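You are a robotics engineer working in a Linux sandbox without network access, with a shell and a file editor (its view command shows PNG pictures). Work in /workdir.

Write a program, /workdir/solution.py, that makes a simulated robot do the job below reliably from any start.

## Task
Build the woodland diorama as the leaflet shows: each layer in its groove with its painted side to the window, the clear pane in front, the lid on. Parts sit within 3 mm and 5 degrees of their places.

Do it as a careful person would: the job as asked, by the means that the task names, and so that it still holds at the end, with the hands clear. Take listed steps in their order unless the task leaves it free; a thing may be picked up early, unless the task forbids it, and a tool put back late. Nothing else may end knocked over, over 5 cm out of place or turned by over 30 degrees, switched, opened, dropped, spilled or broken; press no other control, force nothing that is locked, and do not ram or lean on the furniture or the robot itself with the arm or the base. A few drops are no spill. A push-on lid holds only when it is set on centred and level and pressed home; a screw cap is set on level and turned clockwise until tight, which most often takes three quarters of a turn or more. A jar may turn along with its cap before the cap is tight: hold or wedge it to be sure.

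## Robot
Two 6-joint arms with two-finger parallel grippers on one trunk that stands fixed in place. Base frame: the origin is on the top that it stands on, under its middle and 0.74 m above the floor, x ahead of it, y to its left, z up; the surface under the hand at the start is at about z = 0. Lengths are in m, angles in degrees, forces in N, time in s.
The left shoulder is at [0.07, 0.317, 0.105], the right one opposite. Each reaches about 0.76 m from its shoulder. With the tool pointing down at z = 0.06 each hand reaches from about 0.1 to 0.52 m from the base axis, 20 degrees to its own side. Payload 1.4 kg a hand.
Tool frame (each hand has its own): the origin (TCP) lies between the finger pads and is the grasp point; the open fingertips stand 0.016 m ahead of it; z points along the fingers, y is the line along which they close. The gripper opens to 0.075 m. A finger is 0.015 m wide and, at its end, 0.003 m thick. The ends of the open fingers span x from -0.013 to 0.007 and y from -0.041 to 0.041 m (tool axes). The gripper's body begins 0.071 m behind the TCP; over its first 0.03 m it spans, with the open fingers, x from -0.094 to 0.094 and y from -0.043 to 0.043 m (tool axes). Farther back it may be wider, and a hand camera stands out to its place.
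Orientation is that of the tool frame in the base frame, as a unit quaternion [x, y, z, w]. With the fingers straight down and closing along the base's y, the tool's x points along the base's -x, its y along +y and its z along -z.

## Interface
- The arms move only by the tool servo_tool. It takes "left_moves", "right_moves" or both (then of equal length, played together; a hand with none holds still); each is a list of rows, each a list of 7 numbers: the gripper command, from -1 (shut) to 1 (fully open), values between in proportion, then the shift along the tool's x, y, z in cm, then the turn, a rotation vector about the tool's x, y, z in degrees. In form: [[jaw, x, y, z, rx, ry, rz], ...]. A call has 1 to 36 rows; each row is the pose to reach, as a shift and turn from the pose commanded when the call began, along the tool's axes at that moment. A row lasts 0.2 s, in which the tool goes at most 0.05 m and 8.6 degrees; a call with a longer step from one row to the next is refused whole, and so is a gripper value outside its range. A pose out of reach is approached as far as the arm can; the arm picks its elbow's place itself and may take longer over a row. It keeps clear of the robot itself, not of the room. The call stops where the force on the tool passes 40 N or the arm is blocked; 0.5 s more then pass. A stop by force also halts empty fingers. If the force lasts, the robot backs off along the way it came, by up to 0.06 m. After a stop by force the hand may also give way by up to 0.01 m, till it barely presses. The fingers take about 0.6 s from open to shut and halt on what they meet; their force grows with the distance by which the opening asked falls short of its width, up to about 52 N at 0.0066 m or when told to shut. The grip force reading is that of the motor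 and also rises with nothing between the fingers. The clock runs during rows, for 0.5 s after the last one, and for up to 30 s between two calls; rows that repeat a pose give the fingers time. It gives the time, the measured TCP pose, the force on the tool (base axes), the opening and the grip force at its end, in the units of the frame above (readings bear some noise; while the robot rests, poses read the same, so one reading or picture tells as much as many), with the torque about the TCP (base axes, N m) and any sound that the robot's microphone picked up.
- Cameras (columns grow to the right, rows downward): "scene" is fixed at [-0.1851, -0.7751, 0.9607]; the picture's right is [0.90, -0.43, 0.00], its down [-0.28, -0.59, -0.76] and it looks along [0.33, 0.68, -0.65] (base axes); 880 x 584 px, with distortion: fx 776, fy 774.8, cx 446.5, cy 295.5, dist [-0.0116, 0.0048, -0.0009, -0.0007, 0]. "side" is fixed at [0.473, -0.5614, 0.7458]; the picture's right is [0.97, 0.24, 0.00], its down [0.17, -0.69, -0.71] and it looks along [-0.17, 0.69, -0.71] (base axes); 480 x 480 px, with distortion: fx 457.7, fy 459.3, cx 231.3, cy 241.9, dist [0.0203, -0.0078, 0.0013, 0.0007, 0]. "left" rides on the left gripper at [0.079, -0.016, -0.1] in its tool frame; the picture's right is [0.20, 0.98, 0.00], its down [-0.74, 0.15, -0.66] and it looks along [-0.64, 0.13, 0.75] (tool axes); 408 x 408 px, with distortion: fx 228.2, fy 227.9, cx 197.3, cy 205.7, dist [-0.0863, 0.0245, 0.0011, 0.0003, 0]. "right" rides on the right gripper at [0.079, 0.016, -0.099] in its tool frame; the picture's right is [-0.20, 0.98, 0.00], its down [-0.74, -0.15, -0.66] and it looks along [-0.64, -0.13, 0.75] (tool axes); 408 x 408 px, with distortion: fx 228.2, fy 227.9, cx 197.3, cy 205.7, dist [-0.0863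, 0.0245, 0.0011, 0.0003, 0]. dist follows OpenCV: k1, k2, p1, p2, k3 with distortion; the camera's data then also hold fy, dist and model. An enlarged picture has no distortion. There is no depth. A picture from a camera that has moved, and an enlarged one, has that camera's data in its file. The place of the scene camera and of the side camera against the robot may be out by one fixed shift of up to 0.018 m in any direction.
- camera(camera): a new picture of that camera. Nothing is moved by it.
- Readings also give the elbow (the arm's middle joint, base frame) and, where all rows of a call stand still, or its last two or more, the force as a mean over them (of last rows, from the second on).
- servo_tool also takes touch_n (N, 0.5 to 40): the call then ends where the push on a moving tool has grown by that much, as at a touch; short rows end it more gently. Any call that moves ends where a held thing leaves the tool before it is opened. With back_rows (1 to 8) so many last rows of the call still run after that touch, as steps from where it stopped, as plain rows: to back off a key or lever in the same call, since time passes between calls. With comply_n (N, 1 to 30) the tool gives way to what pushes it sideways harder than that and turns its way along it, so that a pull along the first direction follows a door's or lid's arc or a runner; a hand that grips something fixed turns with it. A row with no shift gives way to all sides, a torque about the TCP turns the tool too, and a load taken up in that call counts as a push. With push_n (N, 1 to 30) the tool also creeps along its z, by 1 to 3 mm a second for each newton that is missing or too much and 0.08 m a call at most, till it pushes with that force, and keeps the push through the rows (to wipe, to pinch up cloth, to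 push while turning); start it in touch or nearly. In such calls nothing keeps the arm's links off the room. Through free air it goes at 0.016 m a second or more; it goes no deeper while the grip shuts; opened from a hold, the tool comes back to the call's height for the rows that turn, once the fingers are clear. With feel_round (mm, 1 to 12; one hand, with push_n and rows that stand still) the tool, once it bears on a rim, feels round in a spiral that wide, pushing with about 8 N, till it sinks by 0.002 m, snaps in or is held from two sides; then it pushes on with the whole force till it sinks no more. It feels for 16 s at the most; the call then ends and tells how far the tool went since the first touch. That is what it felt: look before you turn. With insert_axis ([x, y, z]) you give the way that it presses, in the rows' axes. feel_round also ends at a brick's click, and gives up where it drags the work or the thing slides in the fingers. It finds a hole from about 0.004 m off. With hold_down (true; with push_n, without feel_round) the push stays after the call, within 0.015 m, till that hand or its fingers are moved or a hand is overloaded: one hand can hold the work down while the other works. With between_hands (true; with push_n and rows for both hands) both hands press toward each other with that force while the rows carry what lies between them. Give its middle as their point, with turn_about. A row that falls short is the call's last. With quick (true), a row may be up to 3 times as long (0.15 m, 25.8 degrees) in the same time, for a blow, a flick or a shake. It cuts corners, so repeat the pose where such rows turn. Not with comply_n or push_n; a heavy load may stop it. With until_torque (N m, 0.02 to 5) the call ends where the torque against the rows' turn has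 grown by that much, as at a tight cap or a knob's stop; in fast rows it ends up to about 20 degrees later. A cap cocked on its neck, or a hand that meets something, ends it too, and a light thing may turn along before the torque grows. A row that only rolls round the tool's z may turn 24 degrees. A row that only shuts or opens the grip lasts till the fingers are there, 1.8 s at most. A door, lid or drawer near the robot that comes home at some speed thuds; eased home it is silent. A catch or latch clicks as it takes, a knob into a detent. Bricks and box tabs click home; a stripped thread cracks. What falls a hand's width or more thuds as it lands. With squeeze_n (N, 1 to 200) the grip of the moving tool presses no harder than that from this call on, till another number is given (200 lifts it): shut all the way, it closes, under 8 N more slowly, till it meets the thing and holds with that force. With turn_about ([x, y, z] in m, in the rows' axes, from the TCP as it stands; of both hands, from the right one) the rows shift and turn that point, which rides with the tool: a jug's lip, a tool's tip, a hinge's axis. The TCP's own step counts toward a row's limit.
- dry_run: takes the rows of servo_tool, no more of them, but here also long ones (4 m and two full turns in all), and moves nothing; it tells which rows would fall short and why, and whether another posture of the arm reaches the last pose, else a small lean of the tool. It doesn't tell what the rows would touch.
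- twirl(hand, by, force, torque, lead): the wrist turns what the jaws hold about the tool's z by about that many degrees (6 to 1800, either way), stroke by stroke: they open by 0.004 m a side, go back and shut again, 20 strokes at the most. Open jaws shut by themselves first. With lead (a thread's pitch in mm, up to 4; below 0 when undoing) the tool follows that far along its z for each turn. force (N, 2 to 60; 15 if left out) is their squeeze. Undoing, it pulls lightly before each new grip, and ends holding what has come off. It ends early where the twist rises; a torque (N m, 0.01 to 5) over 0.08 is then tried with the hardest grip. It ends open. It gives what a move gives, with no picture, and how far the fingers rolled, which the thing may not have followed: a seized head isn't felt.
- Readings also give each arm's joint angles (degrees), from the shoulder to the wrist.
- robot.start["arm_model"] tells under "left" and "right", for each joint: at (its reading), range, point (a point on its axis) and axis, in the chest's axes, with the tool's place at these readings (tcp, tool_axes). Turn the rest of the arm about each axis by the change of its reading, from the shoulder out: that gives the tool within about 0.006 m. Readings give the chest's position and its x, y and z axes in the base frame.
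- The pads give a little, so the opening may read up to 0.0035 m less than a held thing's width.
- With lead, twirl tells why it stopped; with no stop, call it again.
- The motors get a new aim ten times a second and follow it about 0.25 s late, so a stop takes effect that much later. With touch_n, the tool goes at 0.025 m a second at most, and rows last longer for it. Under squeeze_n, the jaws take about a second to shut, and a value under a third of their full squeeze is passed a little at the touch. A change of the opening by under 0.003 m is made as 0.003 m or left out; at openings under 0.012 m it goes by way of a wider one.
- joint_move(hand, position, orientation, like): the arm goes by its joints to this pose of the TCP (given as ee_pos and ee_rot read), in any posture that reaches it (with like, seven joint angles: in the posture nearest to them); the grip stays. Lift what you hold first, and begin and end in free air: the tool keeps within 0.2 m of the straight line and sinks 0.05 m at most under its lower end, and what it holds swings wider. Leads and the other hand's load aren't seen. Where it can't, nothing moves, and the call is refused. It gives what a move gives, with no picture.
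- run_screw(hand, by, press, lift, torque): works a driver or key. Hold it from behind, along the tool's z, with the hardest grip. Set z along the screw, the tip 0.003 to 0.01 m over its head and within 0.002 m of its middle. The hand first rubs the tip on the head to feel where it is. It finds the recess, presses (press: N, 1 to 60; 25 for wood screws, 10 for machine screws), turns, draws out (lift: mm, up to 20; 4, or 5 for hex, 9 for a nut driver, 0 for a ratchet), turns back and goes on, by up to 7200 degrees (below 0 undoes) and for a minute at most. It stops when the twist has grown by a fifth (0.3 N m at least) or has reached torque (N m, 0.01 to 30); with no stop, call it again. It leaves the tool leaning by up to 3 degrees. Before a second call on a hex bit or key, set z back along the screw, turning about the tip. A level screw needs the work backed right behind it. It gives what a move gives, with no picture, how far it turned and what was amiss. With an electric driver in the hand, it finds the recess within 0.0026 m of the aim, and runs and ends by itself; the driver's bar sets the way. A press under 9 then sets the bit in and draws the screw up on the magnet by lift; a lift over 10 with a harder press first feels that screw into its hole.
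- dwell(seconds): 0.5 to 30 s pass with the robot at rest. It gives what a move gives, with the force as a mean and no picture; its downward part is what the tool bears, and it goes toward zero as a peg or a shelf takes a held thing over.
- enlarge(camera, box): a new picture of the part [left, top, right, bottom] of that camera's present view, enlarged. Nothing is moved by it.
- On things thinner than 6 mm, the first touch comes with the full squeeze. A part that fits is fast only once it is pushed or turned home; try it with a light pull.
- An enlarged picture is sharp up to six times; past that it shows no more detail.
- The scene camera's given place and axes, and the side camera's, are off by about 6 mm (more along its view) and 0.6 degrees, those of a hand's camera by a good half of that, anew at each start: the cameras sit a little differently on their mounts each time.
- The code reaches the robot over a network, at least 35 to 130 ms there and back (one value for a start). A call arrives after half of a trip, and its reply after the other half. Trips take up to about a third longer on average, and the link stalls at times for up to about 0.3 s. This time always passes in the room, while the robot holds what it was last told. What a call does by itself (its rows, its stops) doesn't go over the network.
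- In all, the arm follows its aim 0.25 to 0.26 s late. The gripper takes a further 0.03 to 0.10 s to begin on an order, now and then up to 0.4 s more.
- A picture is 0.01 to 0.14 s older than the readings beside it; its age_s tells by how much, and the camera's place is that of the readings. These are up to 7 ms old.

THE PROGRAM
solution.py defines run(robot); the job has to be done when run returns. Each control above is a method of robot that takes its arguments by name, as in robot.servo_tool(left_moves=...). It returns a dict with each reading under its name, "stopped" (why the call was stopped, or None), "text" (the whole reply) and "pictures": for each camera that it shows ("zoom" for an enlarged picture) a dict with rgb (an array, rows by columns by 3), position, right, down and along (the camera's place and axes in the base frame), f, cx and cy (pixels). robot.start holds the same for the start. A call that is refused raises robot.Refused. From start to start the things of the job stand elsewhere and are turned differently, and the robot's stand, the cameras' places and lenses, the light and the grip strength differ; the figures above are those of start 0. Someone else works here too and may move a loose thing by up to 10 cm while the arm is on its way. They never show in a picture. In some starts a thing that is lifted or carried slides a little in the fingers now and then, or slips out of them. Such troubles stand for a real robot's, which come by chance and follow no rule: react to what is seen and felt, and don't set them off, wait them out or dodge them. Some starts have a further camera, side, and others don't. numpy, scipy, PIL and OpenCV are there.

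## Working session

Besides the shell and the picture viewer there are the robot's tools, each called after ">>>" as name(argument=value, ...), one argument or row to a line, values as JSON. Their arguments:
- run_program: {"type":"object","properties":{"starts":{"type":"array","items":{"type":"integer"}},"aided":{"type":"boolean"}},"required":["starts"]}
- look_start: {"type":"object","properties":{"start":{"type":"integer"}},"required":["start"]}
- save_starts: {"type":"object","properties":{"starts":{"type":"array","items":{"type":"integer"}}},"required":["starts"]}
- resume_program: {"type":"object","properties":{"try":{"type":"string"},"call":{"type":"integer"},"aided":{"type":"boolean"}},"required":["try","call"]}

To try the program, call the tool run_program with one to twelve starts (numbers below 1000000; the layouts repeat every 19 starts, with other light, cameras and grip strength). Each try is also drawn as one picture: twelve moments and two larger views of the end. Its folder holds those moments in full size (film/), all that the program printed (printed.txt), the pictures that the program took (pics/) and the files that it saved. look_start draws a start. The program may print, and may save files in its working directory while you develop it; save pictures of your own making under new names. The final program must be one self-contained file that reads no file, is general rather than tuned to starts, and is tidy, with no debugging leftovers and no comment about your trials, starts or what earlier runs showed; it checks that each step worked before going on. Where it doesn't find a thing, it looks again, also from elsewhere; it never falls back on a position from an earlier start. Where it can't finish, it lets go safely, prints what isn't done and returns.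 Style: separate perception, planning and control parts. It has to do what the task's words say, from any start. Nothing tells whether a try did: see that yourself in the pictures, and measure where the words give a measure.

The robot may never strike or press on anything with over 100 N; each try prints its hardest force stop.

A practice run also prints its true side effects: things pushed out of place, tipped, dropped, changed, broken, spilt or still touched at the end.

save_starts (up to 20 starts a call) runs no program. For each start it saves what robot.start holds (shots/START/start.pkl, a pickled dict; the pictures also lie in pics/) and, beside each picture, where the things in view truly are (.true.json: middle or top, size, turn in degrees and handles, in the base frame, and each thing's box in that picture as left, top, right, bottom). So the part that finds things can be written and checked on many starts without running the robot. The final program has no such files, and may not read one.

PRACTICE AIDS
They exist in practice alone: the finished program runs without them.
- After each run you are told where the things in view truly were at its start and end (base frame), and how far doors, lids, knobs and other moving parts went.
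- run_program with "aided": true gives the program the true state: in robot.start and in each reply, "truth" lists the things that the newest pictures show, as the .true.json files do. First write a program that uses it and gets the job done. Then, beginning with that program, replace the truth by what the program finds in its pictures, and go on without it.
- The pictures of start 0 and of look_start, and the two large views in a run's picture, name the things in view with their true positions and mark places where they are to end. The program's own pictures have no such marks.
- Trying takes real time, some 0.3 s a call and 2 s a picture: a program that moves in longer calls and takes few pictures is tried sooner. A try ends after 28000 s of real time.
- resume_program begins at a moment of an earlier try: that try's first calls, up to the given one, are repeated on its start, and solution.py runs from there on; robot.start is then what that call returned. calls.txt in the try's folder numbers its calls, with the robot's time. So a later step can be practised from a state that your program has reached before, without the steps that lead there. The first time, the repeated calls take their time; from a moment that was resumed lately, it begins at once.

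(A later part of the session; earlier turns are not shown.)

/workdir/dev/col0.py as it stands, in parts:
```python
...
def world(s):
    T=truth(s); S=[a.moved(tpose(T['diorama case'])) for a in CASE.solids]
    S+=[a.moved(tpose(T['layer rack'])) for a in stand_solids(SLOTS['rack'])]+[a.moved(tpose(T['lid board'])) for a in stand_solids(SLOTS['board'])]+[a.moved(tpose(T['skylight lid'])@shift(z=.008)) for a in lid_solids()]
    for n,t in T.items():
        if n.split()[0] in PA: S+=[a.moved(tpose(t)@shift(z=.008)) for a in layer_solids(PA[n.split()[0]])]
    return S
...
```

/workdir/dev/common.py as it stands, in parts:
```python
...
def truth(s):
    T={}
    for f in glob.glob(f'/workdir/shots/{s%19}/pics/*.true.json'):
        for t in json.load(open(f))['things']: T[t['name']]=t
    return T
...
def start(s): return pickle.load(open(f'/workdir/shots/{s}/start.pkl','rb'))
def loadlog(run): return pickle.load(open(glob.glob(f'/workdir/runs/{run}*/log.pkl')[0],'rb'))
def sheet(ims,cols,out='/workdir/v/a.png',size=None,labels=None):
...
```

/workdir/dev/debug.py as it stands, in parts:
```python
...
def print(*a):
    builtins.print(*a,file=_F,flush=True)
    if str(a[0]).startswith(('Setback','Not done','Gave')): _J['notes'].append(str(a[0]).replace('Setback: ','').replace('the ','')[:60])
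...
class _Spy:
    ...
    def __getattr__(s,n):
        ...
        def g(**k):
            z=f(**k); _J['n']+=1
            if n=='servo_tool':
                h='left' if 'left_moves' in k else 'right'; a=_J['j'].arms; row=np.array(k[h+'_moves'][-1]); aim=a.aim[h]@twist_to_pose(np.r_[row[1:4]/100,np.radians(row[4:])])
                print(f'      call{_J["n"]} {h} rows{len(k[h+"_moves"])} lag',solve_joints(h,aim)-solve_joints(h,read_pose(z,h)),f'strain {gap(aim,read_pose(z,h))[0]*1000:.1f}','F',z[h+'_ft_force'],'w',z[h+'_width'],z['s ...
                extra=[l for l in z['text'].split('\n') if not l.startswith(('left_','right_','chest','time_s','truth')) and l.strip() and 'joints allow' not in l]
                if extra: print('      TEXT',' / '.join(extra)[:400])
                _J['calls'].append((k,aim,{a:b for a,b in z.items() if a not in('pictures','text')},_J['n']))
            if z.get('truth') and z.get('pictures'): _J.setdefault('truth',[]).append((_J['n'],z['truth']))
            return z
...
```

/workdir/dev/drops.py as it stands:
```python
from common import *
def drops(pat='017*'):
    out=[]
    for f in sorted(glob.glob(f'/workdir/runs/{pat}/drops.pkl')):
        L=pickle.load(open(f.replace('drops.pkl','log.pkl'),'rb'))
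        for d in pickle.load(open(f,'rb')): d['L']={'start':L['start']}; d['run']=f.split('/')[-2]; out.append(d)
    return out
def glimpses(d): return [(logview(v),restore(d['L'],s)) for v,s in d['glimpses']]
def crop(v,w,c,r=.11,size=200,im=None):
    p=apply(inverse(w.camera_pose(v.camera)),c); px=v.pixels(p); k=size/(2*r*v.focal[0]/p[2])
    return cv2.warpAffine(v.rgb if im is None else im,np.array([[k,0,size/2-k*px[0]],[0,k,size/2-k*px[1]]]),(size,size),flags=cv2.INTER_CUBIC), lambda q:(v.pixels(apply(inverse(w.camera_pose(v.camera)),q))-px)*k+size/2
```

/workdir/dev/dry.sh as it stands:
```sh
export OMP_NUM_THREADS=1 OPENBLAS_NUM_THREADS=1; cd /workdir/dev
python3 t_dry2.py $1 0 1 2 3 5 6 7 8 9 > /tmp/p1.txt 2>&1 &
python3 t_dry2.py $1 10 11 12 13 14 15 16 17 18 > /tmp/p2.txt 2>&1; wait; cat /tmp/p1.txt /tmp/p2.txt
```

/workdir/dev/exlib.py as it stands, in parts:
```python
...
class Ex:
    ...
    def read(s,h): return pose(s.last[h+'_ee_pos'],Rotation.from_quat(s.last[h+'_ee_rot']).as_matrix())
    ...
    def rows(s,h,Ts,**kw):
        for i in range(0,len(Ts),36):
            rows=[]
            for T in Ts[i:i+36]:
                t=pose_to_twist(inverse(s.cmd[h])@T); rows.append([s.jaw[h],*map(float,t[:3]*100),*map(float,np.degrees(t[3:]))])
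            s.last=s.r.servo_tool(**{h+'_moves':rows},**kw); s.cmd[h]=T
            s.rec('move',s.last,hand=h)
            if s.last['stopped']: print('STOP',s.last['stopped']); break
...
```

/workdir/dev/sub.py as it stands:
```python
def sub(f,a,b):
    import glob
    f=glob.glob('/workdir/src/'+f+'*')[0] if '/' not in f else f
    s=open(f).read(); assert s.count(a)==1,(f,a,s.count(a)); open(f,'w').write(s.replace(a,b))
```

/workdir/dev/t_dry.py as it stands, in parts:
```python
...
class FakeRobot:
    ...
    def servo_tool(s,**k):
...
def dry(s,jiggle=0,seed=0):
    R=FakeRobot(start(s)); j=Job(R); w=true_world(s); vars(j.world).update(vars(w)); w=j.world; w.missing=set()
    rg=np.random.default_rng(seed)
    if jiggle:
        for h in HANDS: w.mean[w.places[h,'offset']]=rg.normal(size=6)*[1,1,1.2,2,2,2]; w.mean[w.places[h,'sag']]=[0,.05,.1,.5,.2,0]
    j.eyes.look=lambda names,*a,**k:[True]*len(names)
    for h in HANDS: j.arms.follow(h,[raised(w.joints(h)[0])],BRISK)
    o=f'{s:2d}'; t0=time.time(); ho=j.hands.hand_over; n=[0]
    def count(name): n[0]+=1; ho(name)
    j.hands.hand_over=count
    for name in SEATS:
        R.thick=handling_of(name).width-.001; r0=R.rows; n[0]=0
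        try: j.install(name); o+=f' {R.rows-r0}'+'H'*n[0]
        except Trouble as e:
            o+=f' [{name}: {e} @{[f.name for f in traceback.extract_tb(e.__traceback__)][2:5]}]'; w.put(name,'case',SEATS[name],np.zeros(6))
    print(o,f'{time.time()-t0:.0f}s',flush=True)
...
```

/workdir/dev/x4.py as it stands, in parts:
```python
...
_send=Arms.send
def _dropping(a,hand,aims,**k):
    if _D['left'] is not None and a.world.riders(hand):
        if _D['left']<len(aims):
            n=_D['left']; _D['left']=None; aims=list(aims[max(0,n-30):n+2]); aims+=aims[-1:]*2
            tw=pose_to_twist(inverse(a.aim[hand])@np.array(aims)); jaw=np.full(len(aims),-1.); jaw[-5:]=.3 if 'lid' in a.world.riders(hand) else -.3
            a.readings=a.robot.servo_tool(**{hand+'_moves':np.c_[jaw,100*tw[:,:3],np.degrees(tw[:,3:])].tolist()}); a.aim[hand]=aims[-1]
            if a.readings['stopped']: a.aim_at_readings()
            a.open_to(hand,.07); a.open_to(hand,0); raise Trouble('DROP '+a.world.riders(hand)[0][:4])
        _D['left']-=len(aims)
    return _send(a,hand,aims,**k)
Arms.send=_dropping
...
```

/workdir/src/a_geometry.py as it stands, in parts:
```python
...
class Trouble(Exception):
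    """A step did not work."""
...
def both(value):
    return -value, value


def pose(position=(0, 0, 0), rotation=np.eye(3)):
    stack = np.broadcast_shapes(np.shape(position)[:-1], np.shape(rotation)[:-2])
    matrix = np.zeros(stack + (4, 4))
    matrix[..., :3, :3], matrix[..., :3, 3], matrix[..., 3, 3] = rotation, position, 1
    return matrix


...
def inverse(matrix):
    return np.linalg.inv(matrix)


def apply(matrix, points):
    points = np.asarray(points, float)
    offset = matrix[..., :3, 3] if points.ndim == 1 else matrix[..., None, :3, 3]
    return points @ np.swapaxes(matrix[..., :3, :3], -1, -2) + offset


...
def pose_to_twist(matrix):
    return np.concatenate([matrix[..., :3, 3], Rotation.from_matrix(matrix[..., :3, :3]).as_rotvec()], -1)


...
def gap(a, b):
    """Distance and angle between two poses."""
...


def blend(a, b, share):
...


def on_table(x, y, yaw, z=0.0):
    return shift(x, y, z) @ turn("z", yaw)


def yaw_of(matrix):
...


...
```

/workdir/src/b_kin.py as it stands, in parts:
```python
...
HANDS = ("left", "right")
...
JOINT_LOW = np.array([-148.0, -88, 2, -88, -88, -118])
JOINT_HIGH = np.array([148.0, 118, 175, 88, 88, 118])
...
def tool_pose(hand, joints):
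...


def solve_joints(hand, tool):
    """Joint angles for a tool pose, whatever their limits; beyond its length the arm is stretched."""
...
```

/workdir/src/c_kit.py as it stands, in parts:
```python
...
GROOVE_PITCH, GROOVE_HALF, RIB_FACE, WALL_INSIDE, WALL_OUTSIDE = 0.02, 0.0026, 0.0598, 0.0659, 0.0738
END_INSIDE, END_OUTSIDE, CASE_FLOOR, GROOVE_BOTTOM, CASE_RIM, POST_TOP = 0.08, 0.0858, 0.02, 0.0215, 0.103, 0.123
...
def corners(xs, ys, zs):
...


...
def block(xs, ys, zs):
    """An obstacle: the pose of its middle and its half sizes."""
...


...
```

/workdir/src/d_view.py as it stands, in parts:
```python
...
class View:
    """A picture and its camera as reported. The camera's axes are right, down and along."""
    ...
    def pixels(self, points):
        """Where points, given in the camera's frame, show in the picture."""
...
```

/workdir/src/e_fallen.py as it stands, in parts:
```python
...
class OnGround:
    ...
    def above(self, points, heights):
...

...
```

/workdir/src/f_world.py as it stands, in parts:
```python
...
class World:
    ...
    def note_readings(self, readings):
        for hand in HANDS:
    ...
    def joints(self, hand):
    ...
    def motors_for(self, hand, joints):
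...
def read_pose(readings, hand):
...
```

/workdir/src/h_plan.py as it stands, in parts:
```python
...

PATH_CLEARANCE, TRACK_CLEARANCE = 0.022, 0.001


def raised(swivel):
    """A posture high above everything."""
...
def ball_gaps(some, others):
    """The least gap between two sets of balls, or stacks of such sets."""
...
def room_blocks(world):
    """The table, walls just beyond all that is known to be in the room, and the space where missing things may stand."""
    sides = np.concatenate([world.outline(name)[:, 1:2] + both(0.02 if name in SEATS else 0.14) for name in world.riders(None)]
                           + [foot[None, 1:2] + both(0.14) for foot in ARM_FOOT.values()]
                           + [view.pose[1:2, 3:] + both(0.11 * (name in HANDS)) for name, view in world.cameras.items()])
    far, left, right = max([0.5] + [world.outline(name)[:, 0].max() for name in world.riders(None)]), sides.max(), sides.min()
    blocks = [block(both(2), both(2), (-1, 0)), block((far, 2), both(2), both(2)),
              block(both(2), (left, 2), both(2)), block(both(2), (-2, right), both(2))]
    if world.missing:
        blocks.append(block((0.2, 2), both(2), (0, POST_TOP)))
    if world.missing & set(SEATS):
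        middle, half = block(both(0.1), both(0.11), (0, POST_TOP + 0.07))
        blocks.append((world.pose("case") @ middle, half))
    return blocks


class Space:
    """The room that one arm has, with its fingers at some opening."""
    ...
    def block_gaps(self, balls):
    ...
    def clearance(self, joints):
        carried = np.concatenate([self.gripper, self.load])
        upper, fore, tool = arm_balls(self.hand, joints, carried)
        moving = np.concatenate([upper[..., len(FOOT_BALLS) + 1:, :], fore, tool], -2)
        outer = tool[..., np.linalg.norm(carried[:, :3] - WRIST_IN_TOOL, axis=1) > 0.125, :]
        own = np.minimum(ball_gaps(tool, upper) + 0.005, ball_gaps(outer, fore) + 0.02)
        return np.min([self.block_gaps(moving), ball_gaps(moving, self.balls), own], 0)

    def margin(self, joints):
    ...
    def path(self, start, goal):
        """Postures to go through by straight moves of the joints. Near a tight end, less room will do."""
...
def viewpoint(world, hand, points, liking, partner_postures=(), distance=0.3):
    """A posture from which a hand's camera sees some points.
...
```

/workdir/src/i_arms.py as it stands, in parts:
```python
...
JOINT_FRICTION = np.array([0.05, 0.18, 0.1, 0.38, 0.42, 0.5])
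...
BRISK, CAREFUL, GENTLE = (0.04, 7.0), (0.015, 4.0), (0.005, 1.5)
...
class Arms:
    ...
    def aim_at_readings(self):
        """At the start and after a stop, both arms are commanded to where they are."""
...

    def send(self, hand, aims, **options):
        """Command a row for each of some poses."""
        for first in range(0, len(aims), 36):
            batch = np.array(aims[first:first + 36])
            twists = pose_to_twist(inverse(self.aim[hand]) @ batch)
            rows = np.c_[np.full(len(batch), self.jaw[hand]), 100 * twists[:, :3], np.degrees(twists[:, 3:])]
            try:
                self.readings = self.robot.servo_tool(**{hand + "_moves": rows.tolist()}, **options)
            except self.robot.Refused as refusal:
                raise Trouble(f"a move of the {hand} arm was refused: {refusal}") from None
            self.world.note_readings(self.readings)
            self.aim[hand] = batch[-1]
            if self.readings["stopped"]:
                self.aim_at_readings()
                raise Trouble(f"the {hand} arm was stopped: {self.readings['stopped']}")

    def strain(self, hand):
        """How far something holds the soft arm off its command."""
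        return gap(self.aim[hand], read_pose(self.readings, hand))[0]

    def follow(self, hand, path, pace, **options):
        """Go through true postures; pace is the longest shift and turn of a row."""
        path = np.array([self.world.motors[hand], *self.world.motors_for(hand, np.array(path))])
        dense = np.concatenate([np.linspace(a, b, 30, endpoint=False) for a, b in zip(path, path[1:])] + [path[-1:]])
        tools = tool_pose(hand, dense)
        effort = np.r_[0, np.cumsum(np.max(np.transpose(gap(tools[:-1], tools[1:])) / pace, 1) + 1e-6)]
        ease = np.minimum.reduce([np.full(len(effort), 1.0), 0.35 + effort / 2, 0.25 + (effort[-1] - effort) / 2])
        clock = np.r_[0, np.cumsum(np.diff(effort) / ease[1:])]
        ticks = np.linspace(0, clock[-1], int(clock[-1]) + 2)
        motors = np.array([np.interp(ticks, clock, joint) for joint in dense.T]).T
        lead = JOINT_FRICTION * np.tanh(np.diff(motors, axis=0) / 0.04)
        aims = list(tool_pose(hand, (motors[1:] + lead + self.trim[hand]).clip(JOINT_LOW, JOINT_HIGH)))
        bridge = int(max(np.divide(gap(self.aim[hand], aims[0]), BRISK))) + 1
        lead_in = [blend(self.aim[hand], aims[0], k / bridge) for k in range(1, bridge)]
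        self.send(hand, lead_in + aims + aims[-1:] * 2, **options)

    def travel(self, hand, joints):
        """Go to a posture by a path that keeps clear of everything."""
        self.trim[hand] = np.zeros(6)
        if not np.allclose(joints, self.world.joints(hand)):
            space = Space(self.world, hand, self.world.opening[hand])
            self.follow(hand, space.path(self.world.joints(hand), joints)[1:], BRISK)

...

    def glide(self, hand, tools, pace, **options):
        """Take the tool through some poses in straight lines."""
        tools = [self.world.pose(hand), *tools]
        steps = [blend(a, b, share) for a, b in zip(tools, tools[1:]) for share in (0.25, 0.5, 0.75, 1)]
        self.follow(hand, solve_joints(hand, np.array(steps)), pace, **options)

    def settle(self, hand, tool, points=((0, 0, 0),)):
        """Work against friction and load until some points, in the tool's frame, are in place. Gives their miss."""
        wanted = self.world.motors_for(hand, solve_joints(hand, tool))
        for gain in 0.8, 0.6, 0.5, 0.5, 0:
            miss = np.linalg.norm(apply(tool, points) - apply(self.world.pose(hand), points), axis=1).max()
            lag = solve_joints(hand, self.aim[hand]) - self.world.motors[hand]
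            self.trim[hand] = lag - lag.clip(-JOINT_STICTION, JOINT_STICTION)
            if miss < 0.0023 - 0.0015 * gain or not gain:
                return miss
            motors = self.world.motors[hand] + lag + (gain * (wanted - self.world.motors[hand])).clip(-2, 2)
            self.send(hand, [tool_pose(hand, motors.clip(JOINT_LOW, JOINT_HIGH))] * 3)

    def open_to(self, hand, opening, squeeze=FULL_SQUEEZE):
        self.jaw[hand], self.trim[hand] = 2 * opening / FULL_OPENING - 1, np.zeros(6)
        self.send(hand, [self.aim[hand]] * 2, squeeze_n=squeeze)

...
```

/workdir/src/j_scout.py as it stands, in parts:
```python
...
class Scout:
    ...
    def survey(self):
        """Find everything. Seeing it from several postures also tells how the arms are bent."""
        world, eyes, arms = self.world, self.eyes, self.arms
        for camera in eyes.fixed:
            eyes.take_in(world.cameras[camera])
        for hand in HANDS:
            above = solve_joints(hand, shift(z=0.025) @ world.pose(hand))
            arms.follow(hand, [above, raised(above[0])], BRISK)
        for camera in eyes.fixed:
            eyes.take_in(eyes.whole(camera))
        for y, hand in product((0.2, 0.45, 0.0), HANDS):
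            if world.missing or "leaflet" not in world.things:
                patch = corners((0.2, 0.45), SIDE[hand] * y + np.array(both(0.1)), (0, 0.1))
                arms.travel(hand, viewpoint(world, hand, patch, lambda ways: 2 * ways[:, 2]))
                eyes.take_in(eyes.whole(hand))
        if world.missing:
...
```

```bash
cd /workdir && awk '/^find_fallen/{c++} c==1' runs/019_start2/debug.txt | grep "call[0-9]" | sed -E 's/ +/ /g' | cut -c1-40 | head -12 | tr '\n' ';'; cd dev; cat > /tmp/t.py <<'EOF'
import sys; sys.path.insert(0,'/workdir/dev')
from drops import *
import time
run='019_start2'; F=pickle.load(open(f'/workdir/runs/{run}/finds.pkl','rb')); L=loadlog(run)
f=F[0]; f['L']=L; w=glimpses(f)[0][1]; site=f['site']; reach=.18
patch = np.r_[site + corners(*[(-reach, 0, reach)] * 2, [0]), site + corners(both(0.05), both(0.05), [0.07])]
print(w.joints('right'),w.joints('left'),w.missing)
q=viewpoint(w,'right',patch,lambda ways:6*ways[:,2].clip(None,.8),distance=.44); print(q)
sp=Space(w,'right',0.); print(sp.clearance(np.linspace(w.joints('right'),q,8)),sp.margin(np.linspace(w.joints('right'),q,8)))
try: print(sp.path(w.joints('right'),q))
except Trouble as t: print(t)
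EOF
python3 /tmp/t.py; cd ..; cp solution.py /tmp/keep.py; cat > solution.py <<'EOF'
def run(robot):
    r=robot.dry_run(left_moves=[[1,0,0,-1,0,0,0]]); print({k:v for k,v in r.items() if not k.startswith(('left_','right_','chest'))})
    r=robot.dry_run(left_moves=[[1,0,0,-4*k,0,0,0] for k in range(1,6)]); print({k:v for k,v in r.items() if not k.startswith(('left_','right_','chest'))})
    r=robot.servo_tool(left_moves=[[1,0,0,-4*k,0,0,0] for k in range(1,6)]); print([k for k in r],r['stopped'],r['left_ee_pos'],r['left_joint angles'],r['time_s'],[l for l in r['text'].split('\n') if not l.startswith(('left_','right_','chest'))])
    r=robot.joint_move(hand='left',position=r['left_ee_pos'],orientation=r['left_ee_rot'],like=r['left_joint angles']); print(r['left_ee_pos'],r['left_joint angles'],r['time_s'])
EOF
```

```text
 call31 right rows11 lag [-0. -0.1 0.4 -; call32 right rows2 lag [-0.1 -0.2 0.3 -; call33 left rows24 lag [-0.1 -0.1 0.2 0; call34 left rows2 lag [-0.1 -0.1 0.1 0.; call36 left rows20 lag [-0. 0.2 -0. -0.; call41 left rows14 lag [-0.1 0.3 -0.2 0; call46 left rows13 lag [ 0.1 0.5 -0.4 0; call50 right rows27 lag [ 0.2 -0.2 0.3 ; call52 left rows9 lag [-0.1 0.1 -0.4 -0; call57 left rows12 lag [-0.2 -0. -0.1 -; call62 left rows8 lag [ 0.1 0. 0. 0.4 -; call67 left rows30 lag [ 0. -0.1 0.4 0.;[-9.8335 -9.7038 84.6476 70.2291 -0.2043  0.4551] [ 10.177  -10.0896  84.958   69.9687  -0.4406   0.3267] {'green layer'}
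[  7.8935 -63.4025 141.7688  -5.3057 -48.1465 107.5908]
[-0.0053  0.0012  0.0076  0.0137  0.0194  0.0245  0.0288  0.0323] [20.1467 30.9565 40.1703 32.9772 25.8763 18.9851 12.4228  6.3274]
[array([-9.8335, -9.7038, 84.6476, 70.2291, -0.2043,  0.4551]), array([ -9.8335, -25.8815,  84.859 ,  70.0916,  -0.0817,   0.182 ]), array([  7.8935, -47.361 , 107.7075,  39.8777, -19.2586,  43.0363]), array([  7.8935, -63.4025, 141.7688,  -5.3057, -48.1465, 107.5908])]
```

>>> run_program(
  starts=[0],
  aided=true,
)

```text
start 0: the program ran to its end; ended at 2 s after 4 calls; force stops 0; side effects: none; picture: runs/020_start0/film.png
truly, at the start (base frame, m): diorama case middle [0.358, 0.141, 0.062], turned -93.0 degrees; blue sky layer middle [0.339, 0.395, 0.058], turned -103.0 degrees; purple mountain layer middle [0.207, 0.426, 0.058], turned -103.0 degrees; teal hill layer middle [0.258, -0.196, 0.058], turned -106.0 degrees; green fir layer middle [0.427, 0.374, 0.058], turned -103.0 degrees; yellow fence layer middle [0.295, 0.406, 0.058], turned -103.0 degrees; red toadstool layer middle [0.383, 0.385, 0.058], turned -103.0 degrees; black bough layer middle [0.251, 0.416, 0.058], turned -103.0 degrees; clear pane middle [0.218, -0.185, 0.058], turned -106.0 degrees; skylight lid middle [0.375, -0.229, 0.036], turned -106.0 degrees; lid board middle [0.335, -0.218, 0.014], turned -106.0 degrees; layer rack middle [0.317, 0.4, 0.014], turned -103.0 degrees; floral paper pad middle [0.63, -0.325, 0.006], turned -88.0 degrees; door lever middle [-0.111, 0.772, 0.281], turned to -0.0 degrees (shut 0.0, open 40.0); diorama leaflet middle [0.633, 0.05, 0.133], turned -90.0 degrees
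truly, at the end (base frame, m): diorama case middle [0.358, 0.141, 0.062], turned -93.0 degrees; blue sky layer middle [0.339, 0.395, 0.058], turned -103.0 degrees; purple mountain layer middle [0.207, 0.426, 0.058], turned -103.0 degrees; teal hill layer middle [0.258, -0.196, 0.058], turned -106.0 degrees; green fir layer middle [0.427, 0.374, 0.058], turned -103.0 degrees; yellow fence layer middle [0.295, 0.406, 0.058], turned -103.0 degrees; red toadstool layer middle [0.383, 0.385, 0.058], turned -103.0 degrees; black bough layer middle [0.251, 0.416, 0.058], turned -103.0 degrees; clear pane middle [0.218, -0.185, 0.058], turned -106.0 degrees; skylight lid middle [0.375, -0.229, 0.036], turned -106.0 degrees; lid board middle [0.335, -0.218, 0.014], turned -106.0 degrees; layer rack middle [0.317, 0.4, 0.014], turned -103.0 degrees; floral paper pad middle [0.63, -0.325, 0.006], turned -88.0 degrees; door lever middle [-0.111, 0.772, 0.281], turned to -0.0 degrees (shut 0.0, open 40.0); diorama leaflet middle [0.633, 0.05, 0.133], turned -90.0 degrees
truly, parts that move: door lever turns from 0 (shut) to 40 (open) degrees: -0 at the start, -0 to -0 on the way, -0 at the end
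 layer', 'centre': [0.427, 0.374, 0.058], 'size': [0.13, 0.004, 0.1], 'yaw': -103.0, 'tilt': 0, 'foot_top_z': [0.008, 0.108]}, {'name': 'yellow fence layer', 'centre': [0.295, 0.406, 0.058], 'size': [0.13, 0.004, 0.1], 'yaw': -103.0, 'tilt': 0, 'foot_top_z': [0.008, 0.108]}, {'name': 'red toadstool layer', 'centre': [0.383, 0.385, 0.058], 'size': [0.13, 0.004, 0.1], 'yaw': -103.0, 'tilt': 0, 'foot_top_z': [0.008, 0.108]}, {'name': 'black bough layer', 'centre': [0.251, 0.416, 0.058], 'size': [0.13, 0.004, 0.1], 'yaw': -103.0, 'tilt': 0, 'foot_top_z': [0.008, 0.108]}, {'name': 'clear pane', 'centre': [0.218, -0.185, 0.058], 'size': [0.13, 0.004, 0.1], 'yaw': -106.0, 'tilt': 0, 'foot_top_z': [0.008, 0.108]}, {'name': 'skylight lid', 'centre': [0.375, -0.229, 0.036], 'size': [0.158, 0.182, 0.055], 'yaw': -106.0, 'tilt': 0, 'foot_top_z': [0.008, 0.063]}, {'name': 'lid board', 'centre': [0.335, -0.218, 0.014], 'size': [0.2, 0.28, 0.028], 'yaw': -106.0, 'tilt': 0, 'foot_top_z': [0.0, 0.028]}, {'name': 'layer rack', 'centre': [0.317, 0.4, 0.014], 'size': [0.2, 0.28, 0.028], 'yaw': -103.0, 'tilt': 0, 'foot_top_z': [0.0, 0.028]}, {'name': 'floral paper pad', 'centre': [0.63, -0.325, 0.006], 'size': [0.254, 0.203, 0.011], 'yaw': -88.0, 'tilt': 0, 'foot_top_z': [0.0, 0.011]}, {'name': 'door lever', 'centre': [-0.111, 0.772, 0.281], 'handles': [[-0.142, 0.694, 0.282]], 'moves': 'turns', 'axis': [0.0, -1.0, 0.0], 'pivot': [-0.072, 0.752, 0.28], 'now': -0.0, 'shut_open': [0.0, 40.0]}, {'name': 'diorama leaflet', 'centre': [0.633, 0.05, 0.133], 'size': [0.42, 0.193, 0.265], 'yaw': -90.0, 'tilt': 0, 'foot_top_z': [0.0, 0.265]}], 'pictures': {}}
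['stopped', 'text', 'time_s', 'left_ee_pos', 'left_ee_rot', 'left_ft_force', 'left_moment', 'left_width', 'left_grasp_force', 'left_joint angles', 'left_elbow', 'left hand out of reach, approached as far as the arm can', 'right_ee_pos', 'right_ee_rot', 'right_ft_force', 'right_moment', 'right_width', 'right_grasp_force', 'right_joint angles', 'right_elbow', "left joints allow a turn about the tool's z of", 'chest position', 'chest axes', 'truth', 'pictures'] None [0.159, 0.5384, 0.178] [-58.9, 1.9, 0.0, 90.6, 86.9, 90.3, -58.2] 1.2 ['time_s: 1.2', 'left hand out of reach, approached as far as the arm can: row 2 (row 2: joint 4 at its end (1 is at the shoulder); short by 0.029 m and 0.0 degrees)', "left joints allow a turn about the tool's z of: [50.0, -190.0]"]
[0.1582, 0.537, 0.1781] [-58.9, 1.9, 0.0, 90.6, 87.3, 90.3, -58.2] 2.0
```

```bash
cd /workdir && cat > /tmp/e.py <<'EOF'
import sys; sys.path.insert(0,'/workdir/dev')
from sub import sub
sub('h_p','block(both(0.1), both(0.11), (0, POST_TOP + 0.07))','block(both(WALL_OUTSIDE), both(END_OUTSIDE), (0, POST_TOP + 0.07))')
sub('h_p','''        own = np.minimum(ball_gaps(tool, upper) + 0.005, ball_gaps(outer, fore) + 0.02)
        return np.min([self.block_gaps(moving), ball_gaps(moving, self.balls), own], 0)
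''','''        own = [ball_gaps(tool, upper) + 0.005, ball_gaps(outer, fore) + 0.02,
               ball_gaps(tool[..., :len(self.gripper), :], upper) - OWN_ROOM]
        return np.min([self.block_gaps(moving), ball_gaps(moving, self.balls), *own], 0)
''')
sub('h_p','''PATH_CLEARANCE, TRACK_CLEARANCE = 0.022, 0.001
''','''PATH_CLEARANCE, TRACK_CLEARANCE = 0.022, 0.001
# The robot does not bring a gripper nearer than this to its upper arm.
OWN_ROOM = 0.014
''')
sub('h_p','''        own = [ball_gaps(tool, upper) + 0.005, ball_gaps(outer, fore) + 0.02,
               ball_gaps(tool[..., :len(self.gripper), :], upper) - OWN_ROOM]
        return np.min([self.block_gaps(moving), ball_gaps(moving, self.balls), *own], 0)
''','''        own = np.minimum(ball_gaps(tool, upper) - OWN_ROOM, ball_gaps(outer, fore) + 0.02)
        return np.min([self.block_gaps(moving), ball_gaps(moving, self.balls), own], 0)
''')
s=open('/workdir/src/i_arms.py').read()
a=s.index('    def send'); b=s.index('    def strain')
s=s[:a]+'''    def rows(self, hand, aims):
        twists = pose_to_twist(inverse(self.aim[hand]) @ np.array(aims))
        return np.c_[np.full(len(aims), self.jaw[hand]), 100 * twists[:, :3], np.degrees(twists[:, 3:])].tolist()

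    def send(self, aims, **options):
        """Command a row for each of some poses of one hand, or of both."""
        for first in range(0, max(map(len, aims.values())), 36):
            batches = {hand: poses[first:first + 36] for hand, poses in aims.items()}
            try:
                self.readings = self.robot.servo_tool(
                    **{hand + "_moves": self.rows(hand, batch) for hand, batch in batches.items()}, **options)
            except self.robot.Refused as refusal:
                raise Trouble(f"a move was refused: {refusal}") from None
            self.world.note_readings(self.readings)
            self.aim.update({hand: batch[-1] for hand, batch in batches.items()})
            if self.readings["stopped"]:
                self.aim_at_readings()
                raise Trouble(self.readings["stopped"])
            if "hand out of reach" in self.readings["text"]:
                for hand in batches:
                    self.aim_afresh(hand)
                raise Trouble("a move fell short")

    def aim_afresh(self, hand):
        """After a move that fell short the command is not known. A joint move to where the arm is sets it."""
        self.aim[hand], self.trim[hand] = read_pose(self.readings, hand), np.zeros(6)
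        with suppress(self.robot.Refused):
            self.robot.joint_move(hand=hand, position=self.readings[hand + "_ee_pos"],
                                  orientation=self.readings[hand + "_ee_rot"], like=self.readings[hand + "_joint angles"])

'''+s[b:]
a=s.index('    def follow'); b=s.index('    def travel')
s=s[:a]+'''    def follow(self, paths, pace):
        """Take one arm, or both in step, through true postures; pace is the longest shift and turn of a row."""
        dense, steps = {}, []
        for hand, path in paths.items():
            path = np.array([self.world.motors[hand], *self.world.motors_for(hand, np.array(path))])
            dense[hand] = np.concatenate([np.linspace(a, b, 30, endpoint=False) for a, b in zip(path, path[1:])] + [path[-1:]])
            tools = tool_pose(hand, dense[hand])
            steps.append(np.max(np.transpose(gap(tools[:-1], tools[1:])) / pace, 1))
        effort = np.r_[0, np.cumsum(np.max(steps, 0) + 1e-6)]
        ease = np.minimum.reduce([np.full(len(effort), 1.0), 0.35 + effort / 2, 0.25 + (effort[-1] - effort) / 2])
        clock = np.r_[0, np.cumsum(np.diff(effort) / ease[1:])]
        ticks, aims = np.linspace(0, clock[-1], int(clock[-1]) + 2), {}
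        for hand in paths:
            motors = np.array([np.interp(ticks, clock, joint) for joint in dense[hand].T]).T
            lead = JOINT_FRICTION * np.tanh(np.diff(motors, axis=0) / 0.04)
            aims[hand] = list(tool_pose(hand, (motors[1:] + lead + self.trim[hand]).clip(JOINT_LOW, JOINT_HIGH)))
        bridge = int(np.max([np.divide(gap(self.aim[hand], aims[hand][0]), BRISK) for hand in paths])) + 1
        self.send({hand: [blend(self.aim[hand], poses[0], k / bridge) for k in range(1, bridge)] + poses + poses[-1:] * 2
                   for hand, poses in aims.items()})

'''+s[b:]
s=s.replace('self.follow(hand, space.path(self.world.joints(hand), joints)[1:], BRISK)','self.follow({hand: space.path(self.world.joints(hand), joints)[1:]}, BRISK)')
a=s.index('    def glide'); b=s.index('    def settle')
s=s[:a]+'''    def glide(self, hand, tools, pace):
        """Take the tool through some poses in straight lines."""
        self.follow({hand: solve_joints(hand, subdivided([self.world.pose(hand), *tools]))}, pace)

'''+s[b:]
s=s.replace('self.send(hand, [tool_pose(hand, motors.clip(JOINT_LOW, JOINT_HIGH))] * 3)','self.send({hand: [tool_pose(hand, motors.clip(JOINT_LOW, JOINT_HIGH))] * 3})').replace('self.send(hand, [self.aim[hand]] * 2,','self.send({hand: [self.aim[hand]] * 2},')
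open('/workdir/src/i_arms.py','w').write(s)
sub('a_','''def on_table(''','''def subdivided(poses, count=4):
    """Poses along the straight lines from the first of some poses through the others."""
    return np.array([blend(a, b, (k + 1) / count) for a, b in zip(poses, poses[1:]) for k in range(count)])


def on_table(''')
sub('j_','arms.follow(hand, [above, raised(above[0])], BRISK)','arms.follow({hand: [above, raised(above[0])]}, BRISK)')
sub('/workdir/dev/t_dry.py','j.arms.follow(h,[raised(w.joints(h)[0])],BRISK)','j.arms.follow({h:[raised(w.joints(h)[0])]},BRISK)')
sub('/workdir/dev/x4.py','''def _dropping(a,hand,aims,**k):
''','''def _dropping(a,A,**k):
    hand,aims=list(A.items())[0]
''')
sub('/workdir/dev/x4.py','_send(a,hand,aims,**k)','_send(a,A,**k)')
sub('/workdir/dev/debug.py','''            if n=='servo_tool':
                h='left' if 'left_moves' in k else 'right'; a=''','''            for h in [h for h in HANDS if h+'_moves' in k]:
                a=''')
EOF
python3 /tmp/e.py && ./build.sh debug && sh dev/dry.sh 1 | cut -c1-200; grep -n "yaw_of" src/*.py | head -3; ls shots/4/pics; cd dev; python3 - <<'EOF'
from common import *
ims=[]
for s in (4,23,42):
    for c,p in start(s)['pictures'].items():
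        if c in HANDS: continue
        v=View(c,p); q=apply(inverse(v.pose),(.36,-.12,.05)); px=v.pixels(q); k=380/(2*.22*v.focal[0]/q[2])
        ims.append(cv2.warpAffine(v.rgb,np.array([[k,0,190-k*px[0]],[0,k,190-k*px[1]]]),(380,380),flags=cv2.INTER_CUBIC))
    T={t['name']:t for f in glob.glob(f'/workdir/shots/{s}/pics/*.true.json') for t in json.load(open(f))['things']}
    print(T['diorama case'])
for n in ('layer rack','lid board','diorama leaflet'): print(T[n])
sheet(ims,4)
EOF
```

```text
 0 178 213 167 190 197 173 238 162 167 13s
 1 185 207 237 178 228 176 194 190 152 11s
 2 194 199 186 197 224 195 207 325H 173 13s
 3 186 168 187 179 157 150 168 179 157 11s
 5 174 208 192 196 168 163 183 328H 178 11s
 6 175 194 167 176 223 193 203 187 160 14s
 7 176 206 173 199 157 174 331H 323H 175 10s
 8 204 318H 159 313H 200 195 235 162 149 14s
 9 164 200 198 169 168 163 192 186 167 10s
10 177 188 165 173 206 200 262 221 151 12s
11 169 194 192 191 152 155 200 320H 158 9s
12 183 212 168 181 184 171 186 185 196 13s
13 312H 202 171 313H 318H 314H 310H 173 151 12s
14 186 171 184 158 159 152 152 181 154 11s
slow left [ 30. -49. 120.  45.  56.  21.] [-104.  -29.  122.   64.   46.  -66.] 6 1.7242891788482666
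15 184 217 179 162 233 180 179 190 165 13s
16 180 193 177 306H 191 165 187 164 139 11s
17 178 232 164 195 205 205 167 331H 181 14s
slow left [-84.   6.  73.  72.  24. -90.] [-79.  60.  48. -11.  -1.   0.] 4 3.064452886581421
18 196 209 234 180 167 172 167 325H 171 14s
src/a_geometry.py:115:def yaw_of(matrix):
000_left.json
000_left.png
000_left.true.json
000_right.json
000_right.png
000_right.true.json
000_scene.json
000_scene.png
000_scene.true.json
000_side.json
000_side.png
000_side.true.json
{'name': 'diorama case', 'centre': [0.396, -0.097, 0.082], 'size': [0.16, 0.184, 0.123], 'yaw': 99.0, 'tilt': 94, 'foot_top_z': [-0.007, 0.171]}
{'name': 'diorama case', 'centre': [0.396, -0.097, 0.082], 'size': [0.16, 0.184, 0.123], 'yaw': 99.0, 'tilt': 94, 'foot_top_z': [-0.007, 0.171]}
{'name': 'diorama case', 'centre': [0.396, -0.097, 0.082], 'size': [0.16, 0.184, 0.123], 'yaw': 99.0, 'tilt': 94, 'foot_top_z': [-0.007, 0.171]}
{'name': 'layer rack', 'centre': [0.283, 0.109, 0.014], 'size': [0.2, 0.28, 0.028], 'yaw': -105.0, 'tilt': 0, 'foot_top_z': [0.0, 0.028], 'box': [-17, -8, 110, 138]}
{'name': 'lid board', 'centre': [0.306, -0.431, 0.014], 'size': [0.2, 0.28, 0.028], 'yaw': -87.0, 'tilt': 0, 'foot_top_z': [0.0, 0.028]}Traceback (most recent call last):
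  File "<stdin>", line 10, in <module>
KeyError: 'diorama leaflet'
```

View /workdir/v/a.png

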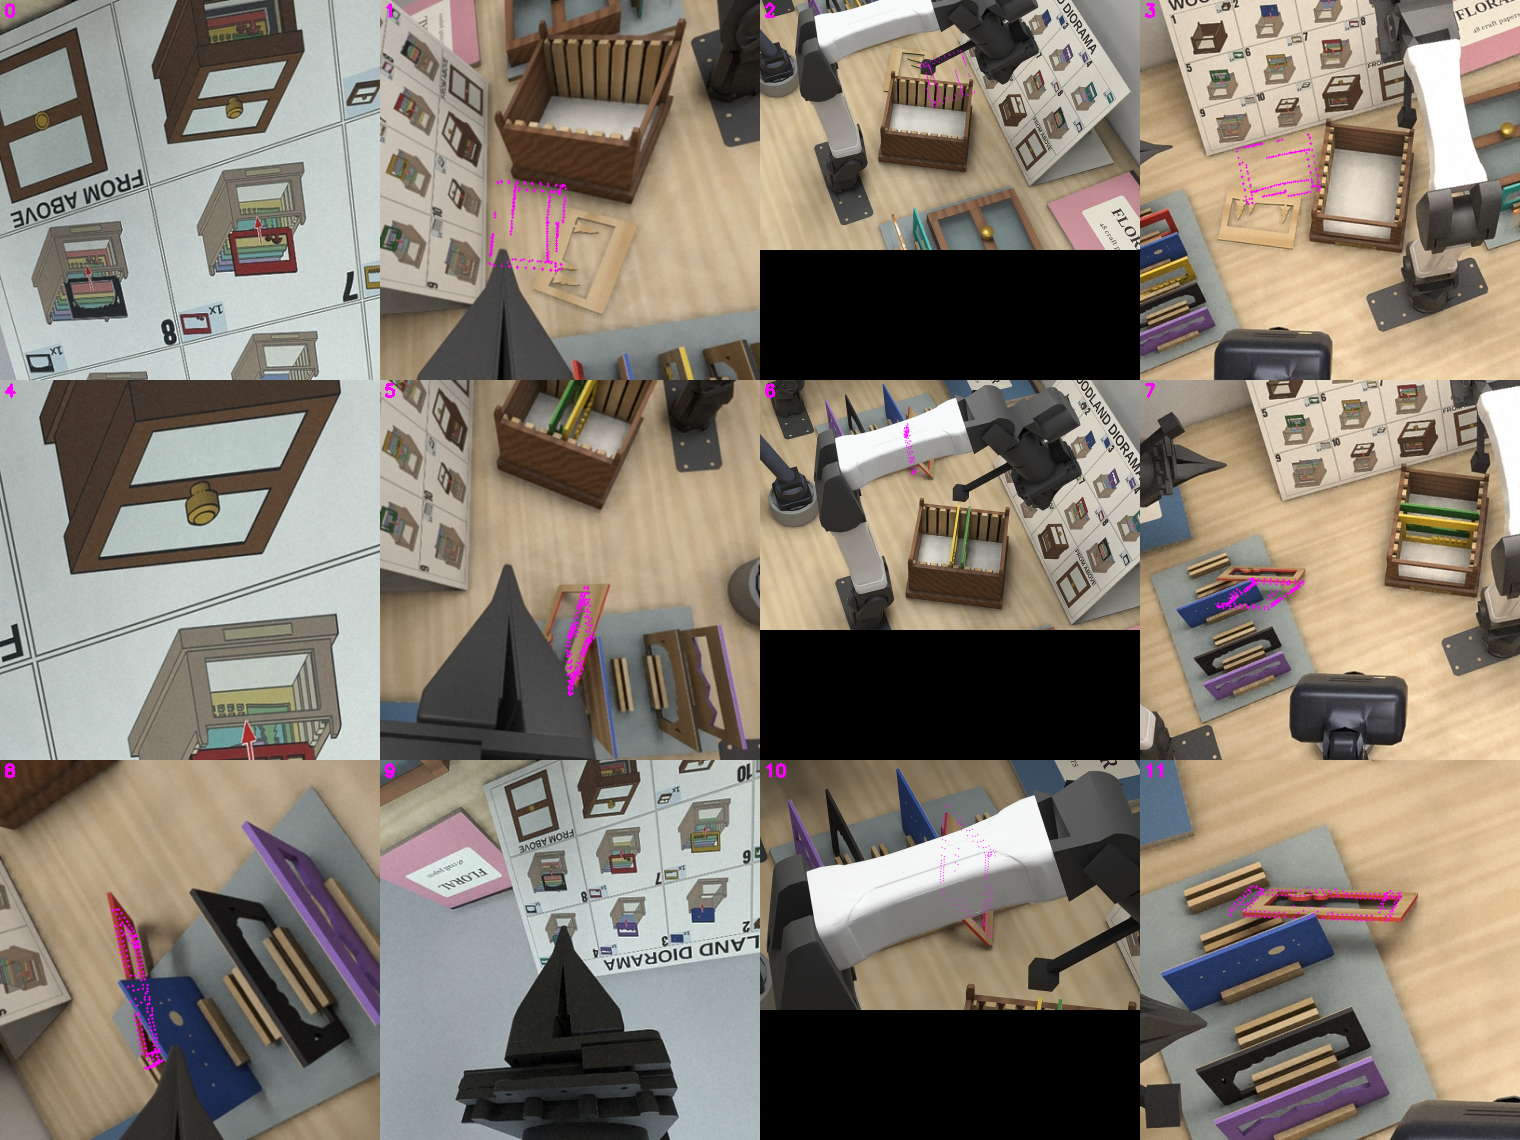

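```bash
cd /workdir/dev; python3 - <<'EOF'
from common import *
from sub import sub
sub('a_','''def yaw_of(matrix):
    return np.degrees(np.arctan2(matrix[1, 0], matrix[0, 0]))


''','')
ims=[]
for s in (4,23):
    for c,p in start(s)['pictures'].items():
        if c in HANDS: continue
        v=View(c,p); q=apply(inverse(v.pose),(.36,-.12,.05)); px=v.pixels(q); k=380/(2*.22*v.focal[0]/q[2])
        ims.append(cv2.warpAffine(v.rgb,np.array([[k,0,190-k*px[0]],[0,k,190-k*px[1]]]),(380,380),flags=cv2.INTER_CUBIC))
print(truth(4).get('diorama leaflet'))
sheet(ims,4)
EOF
```

```text
None
```

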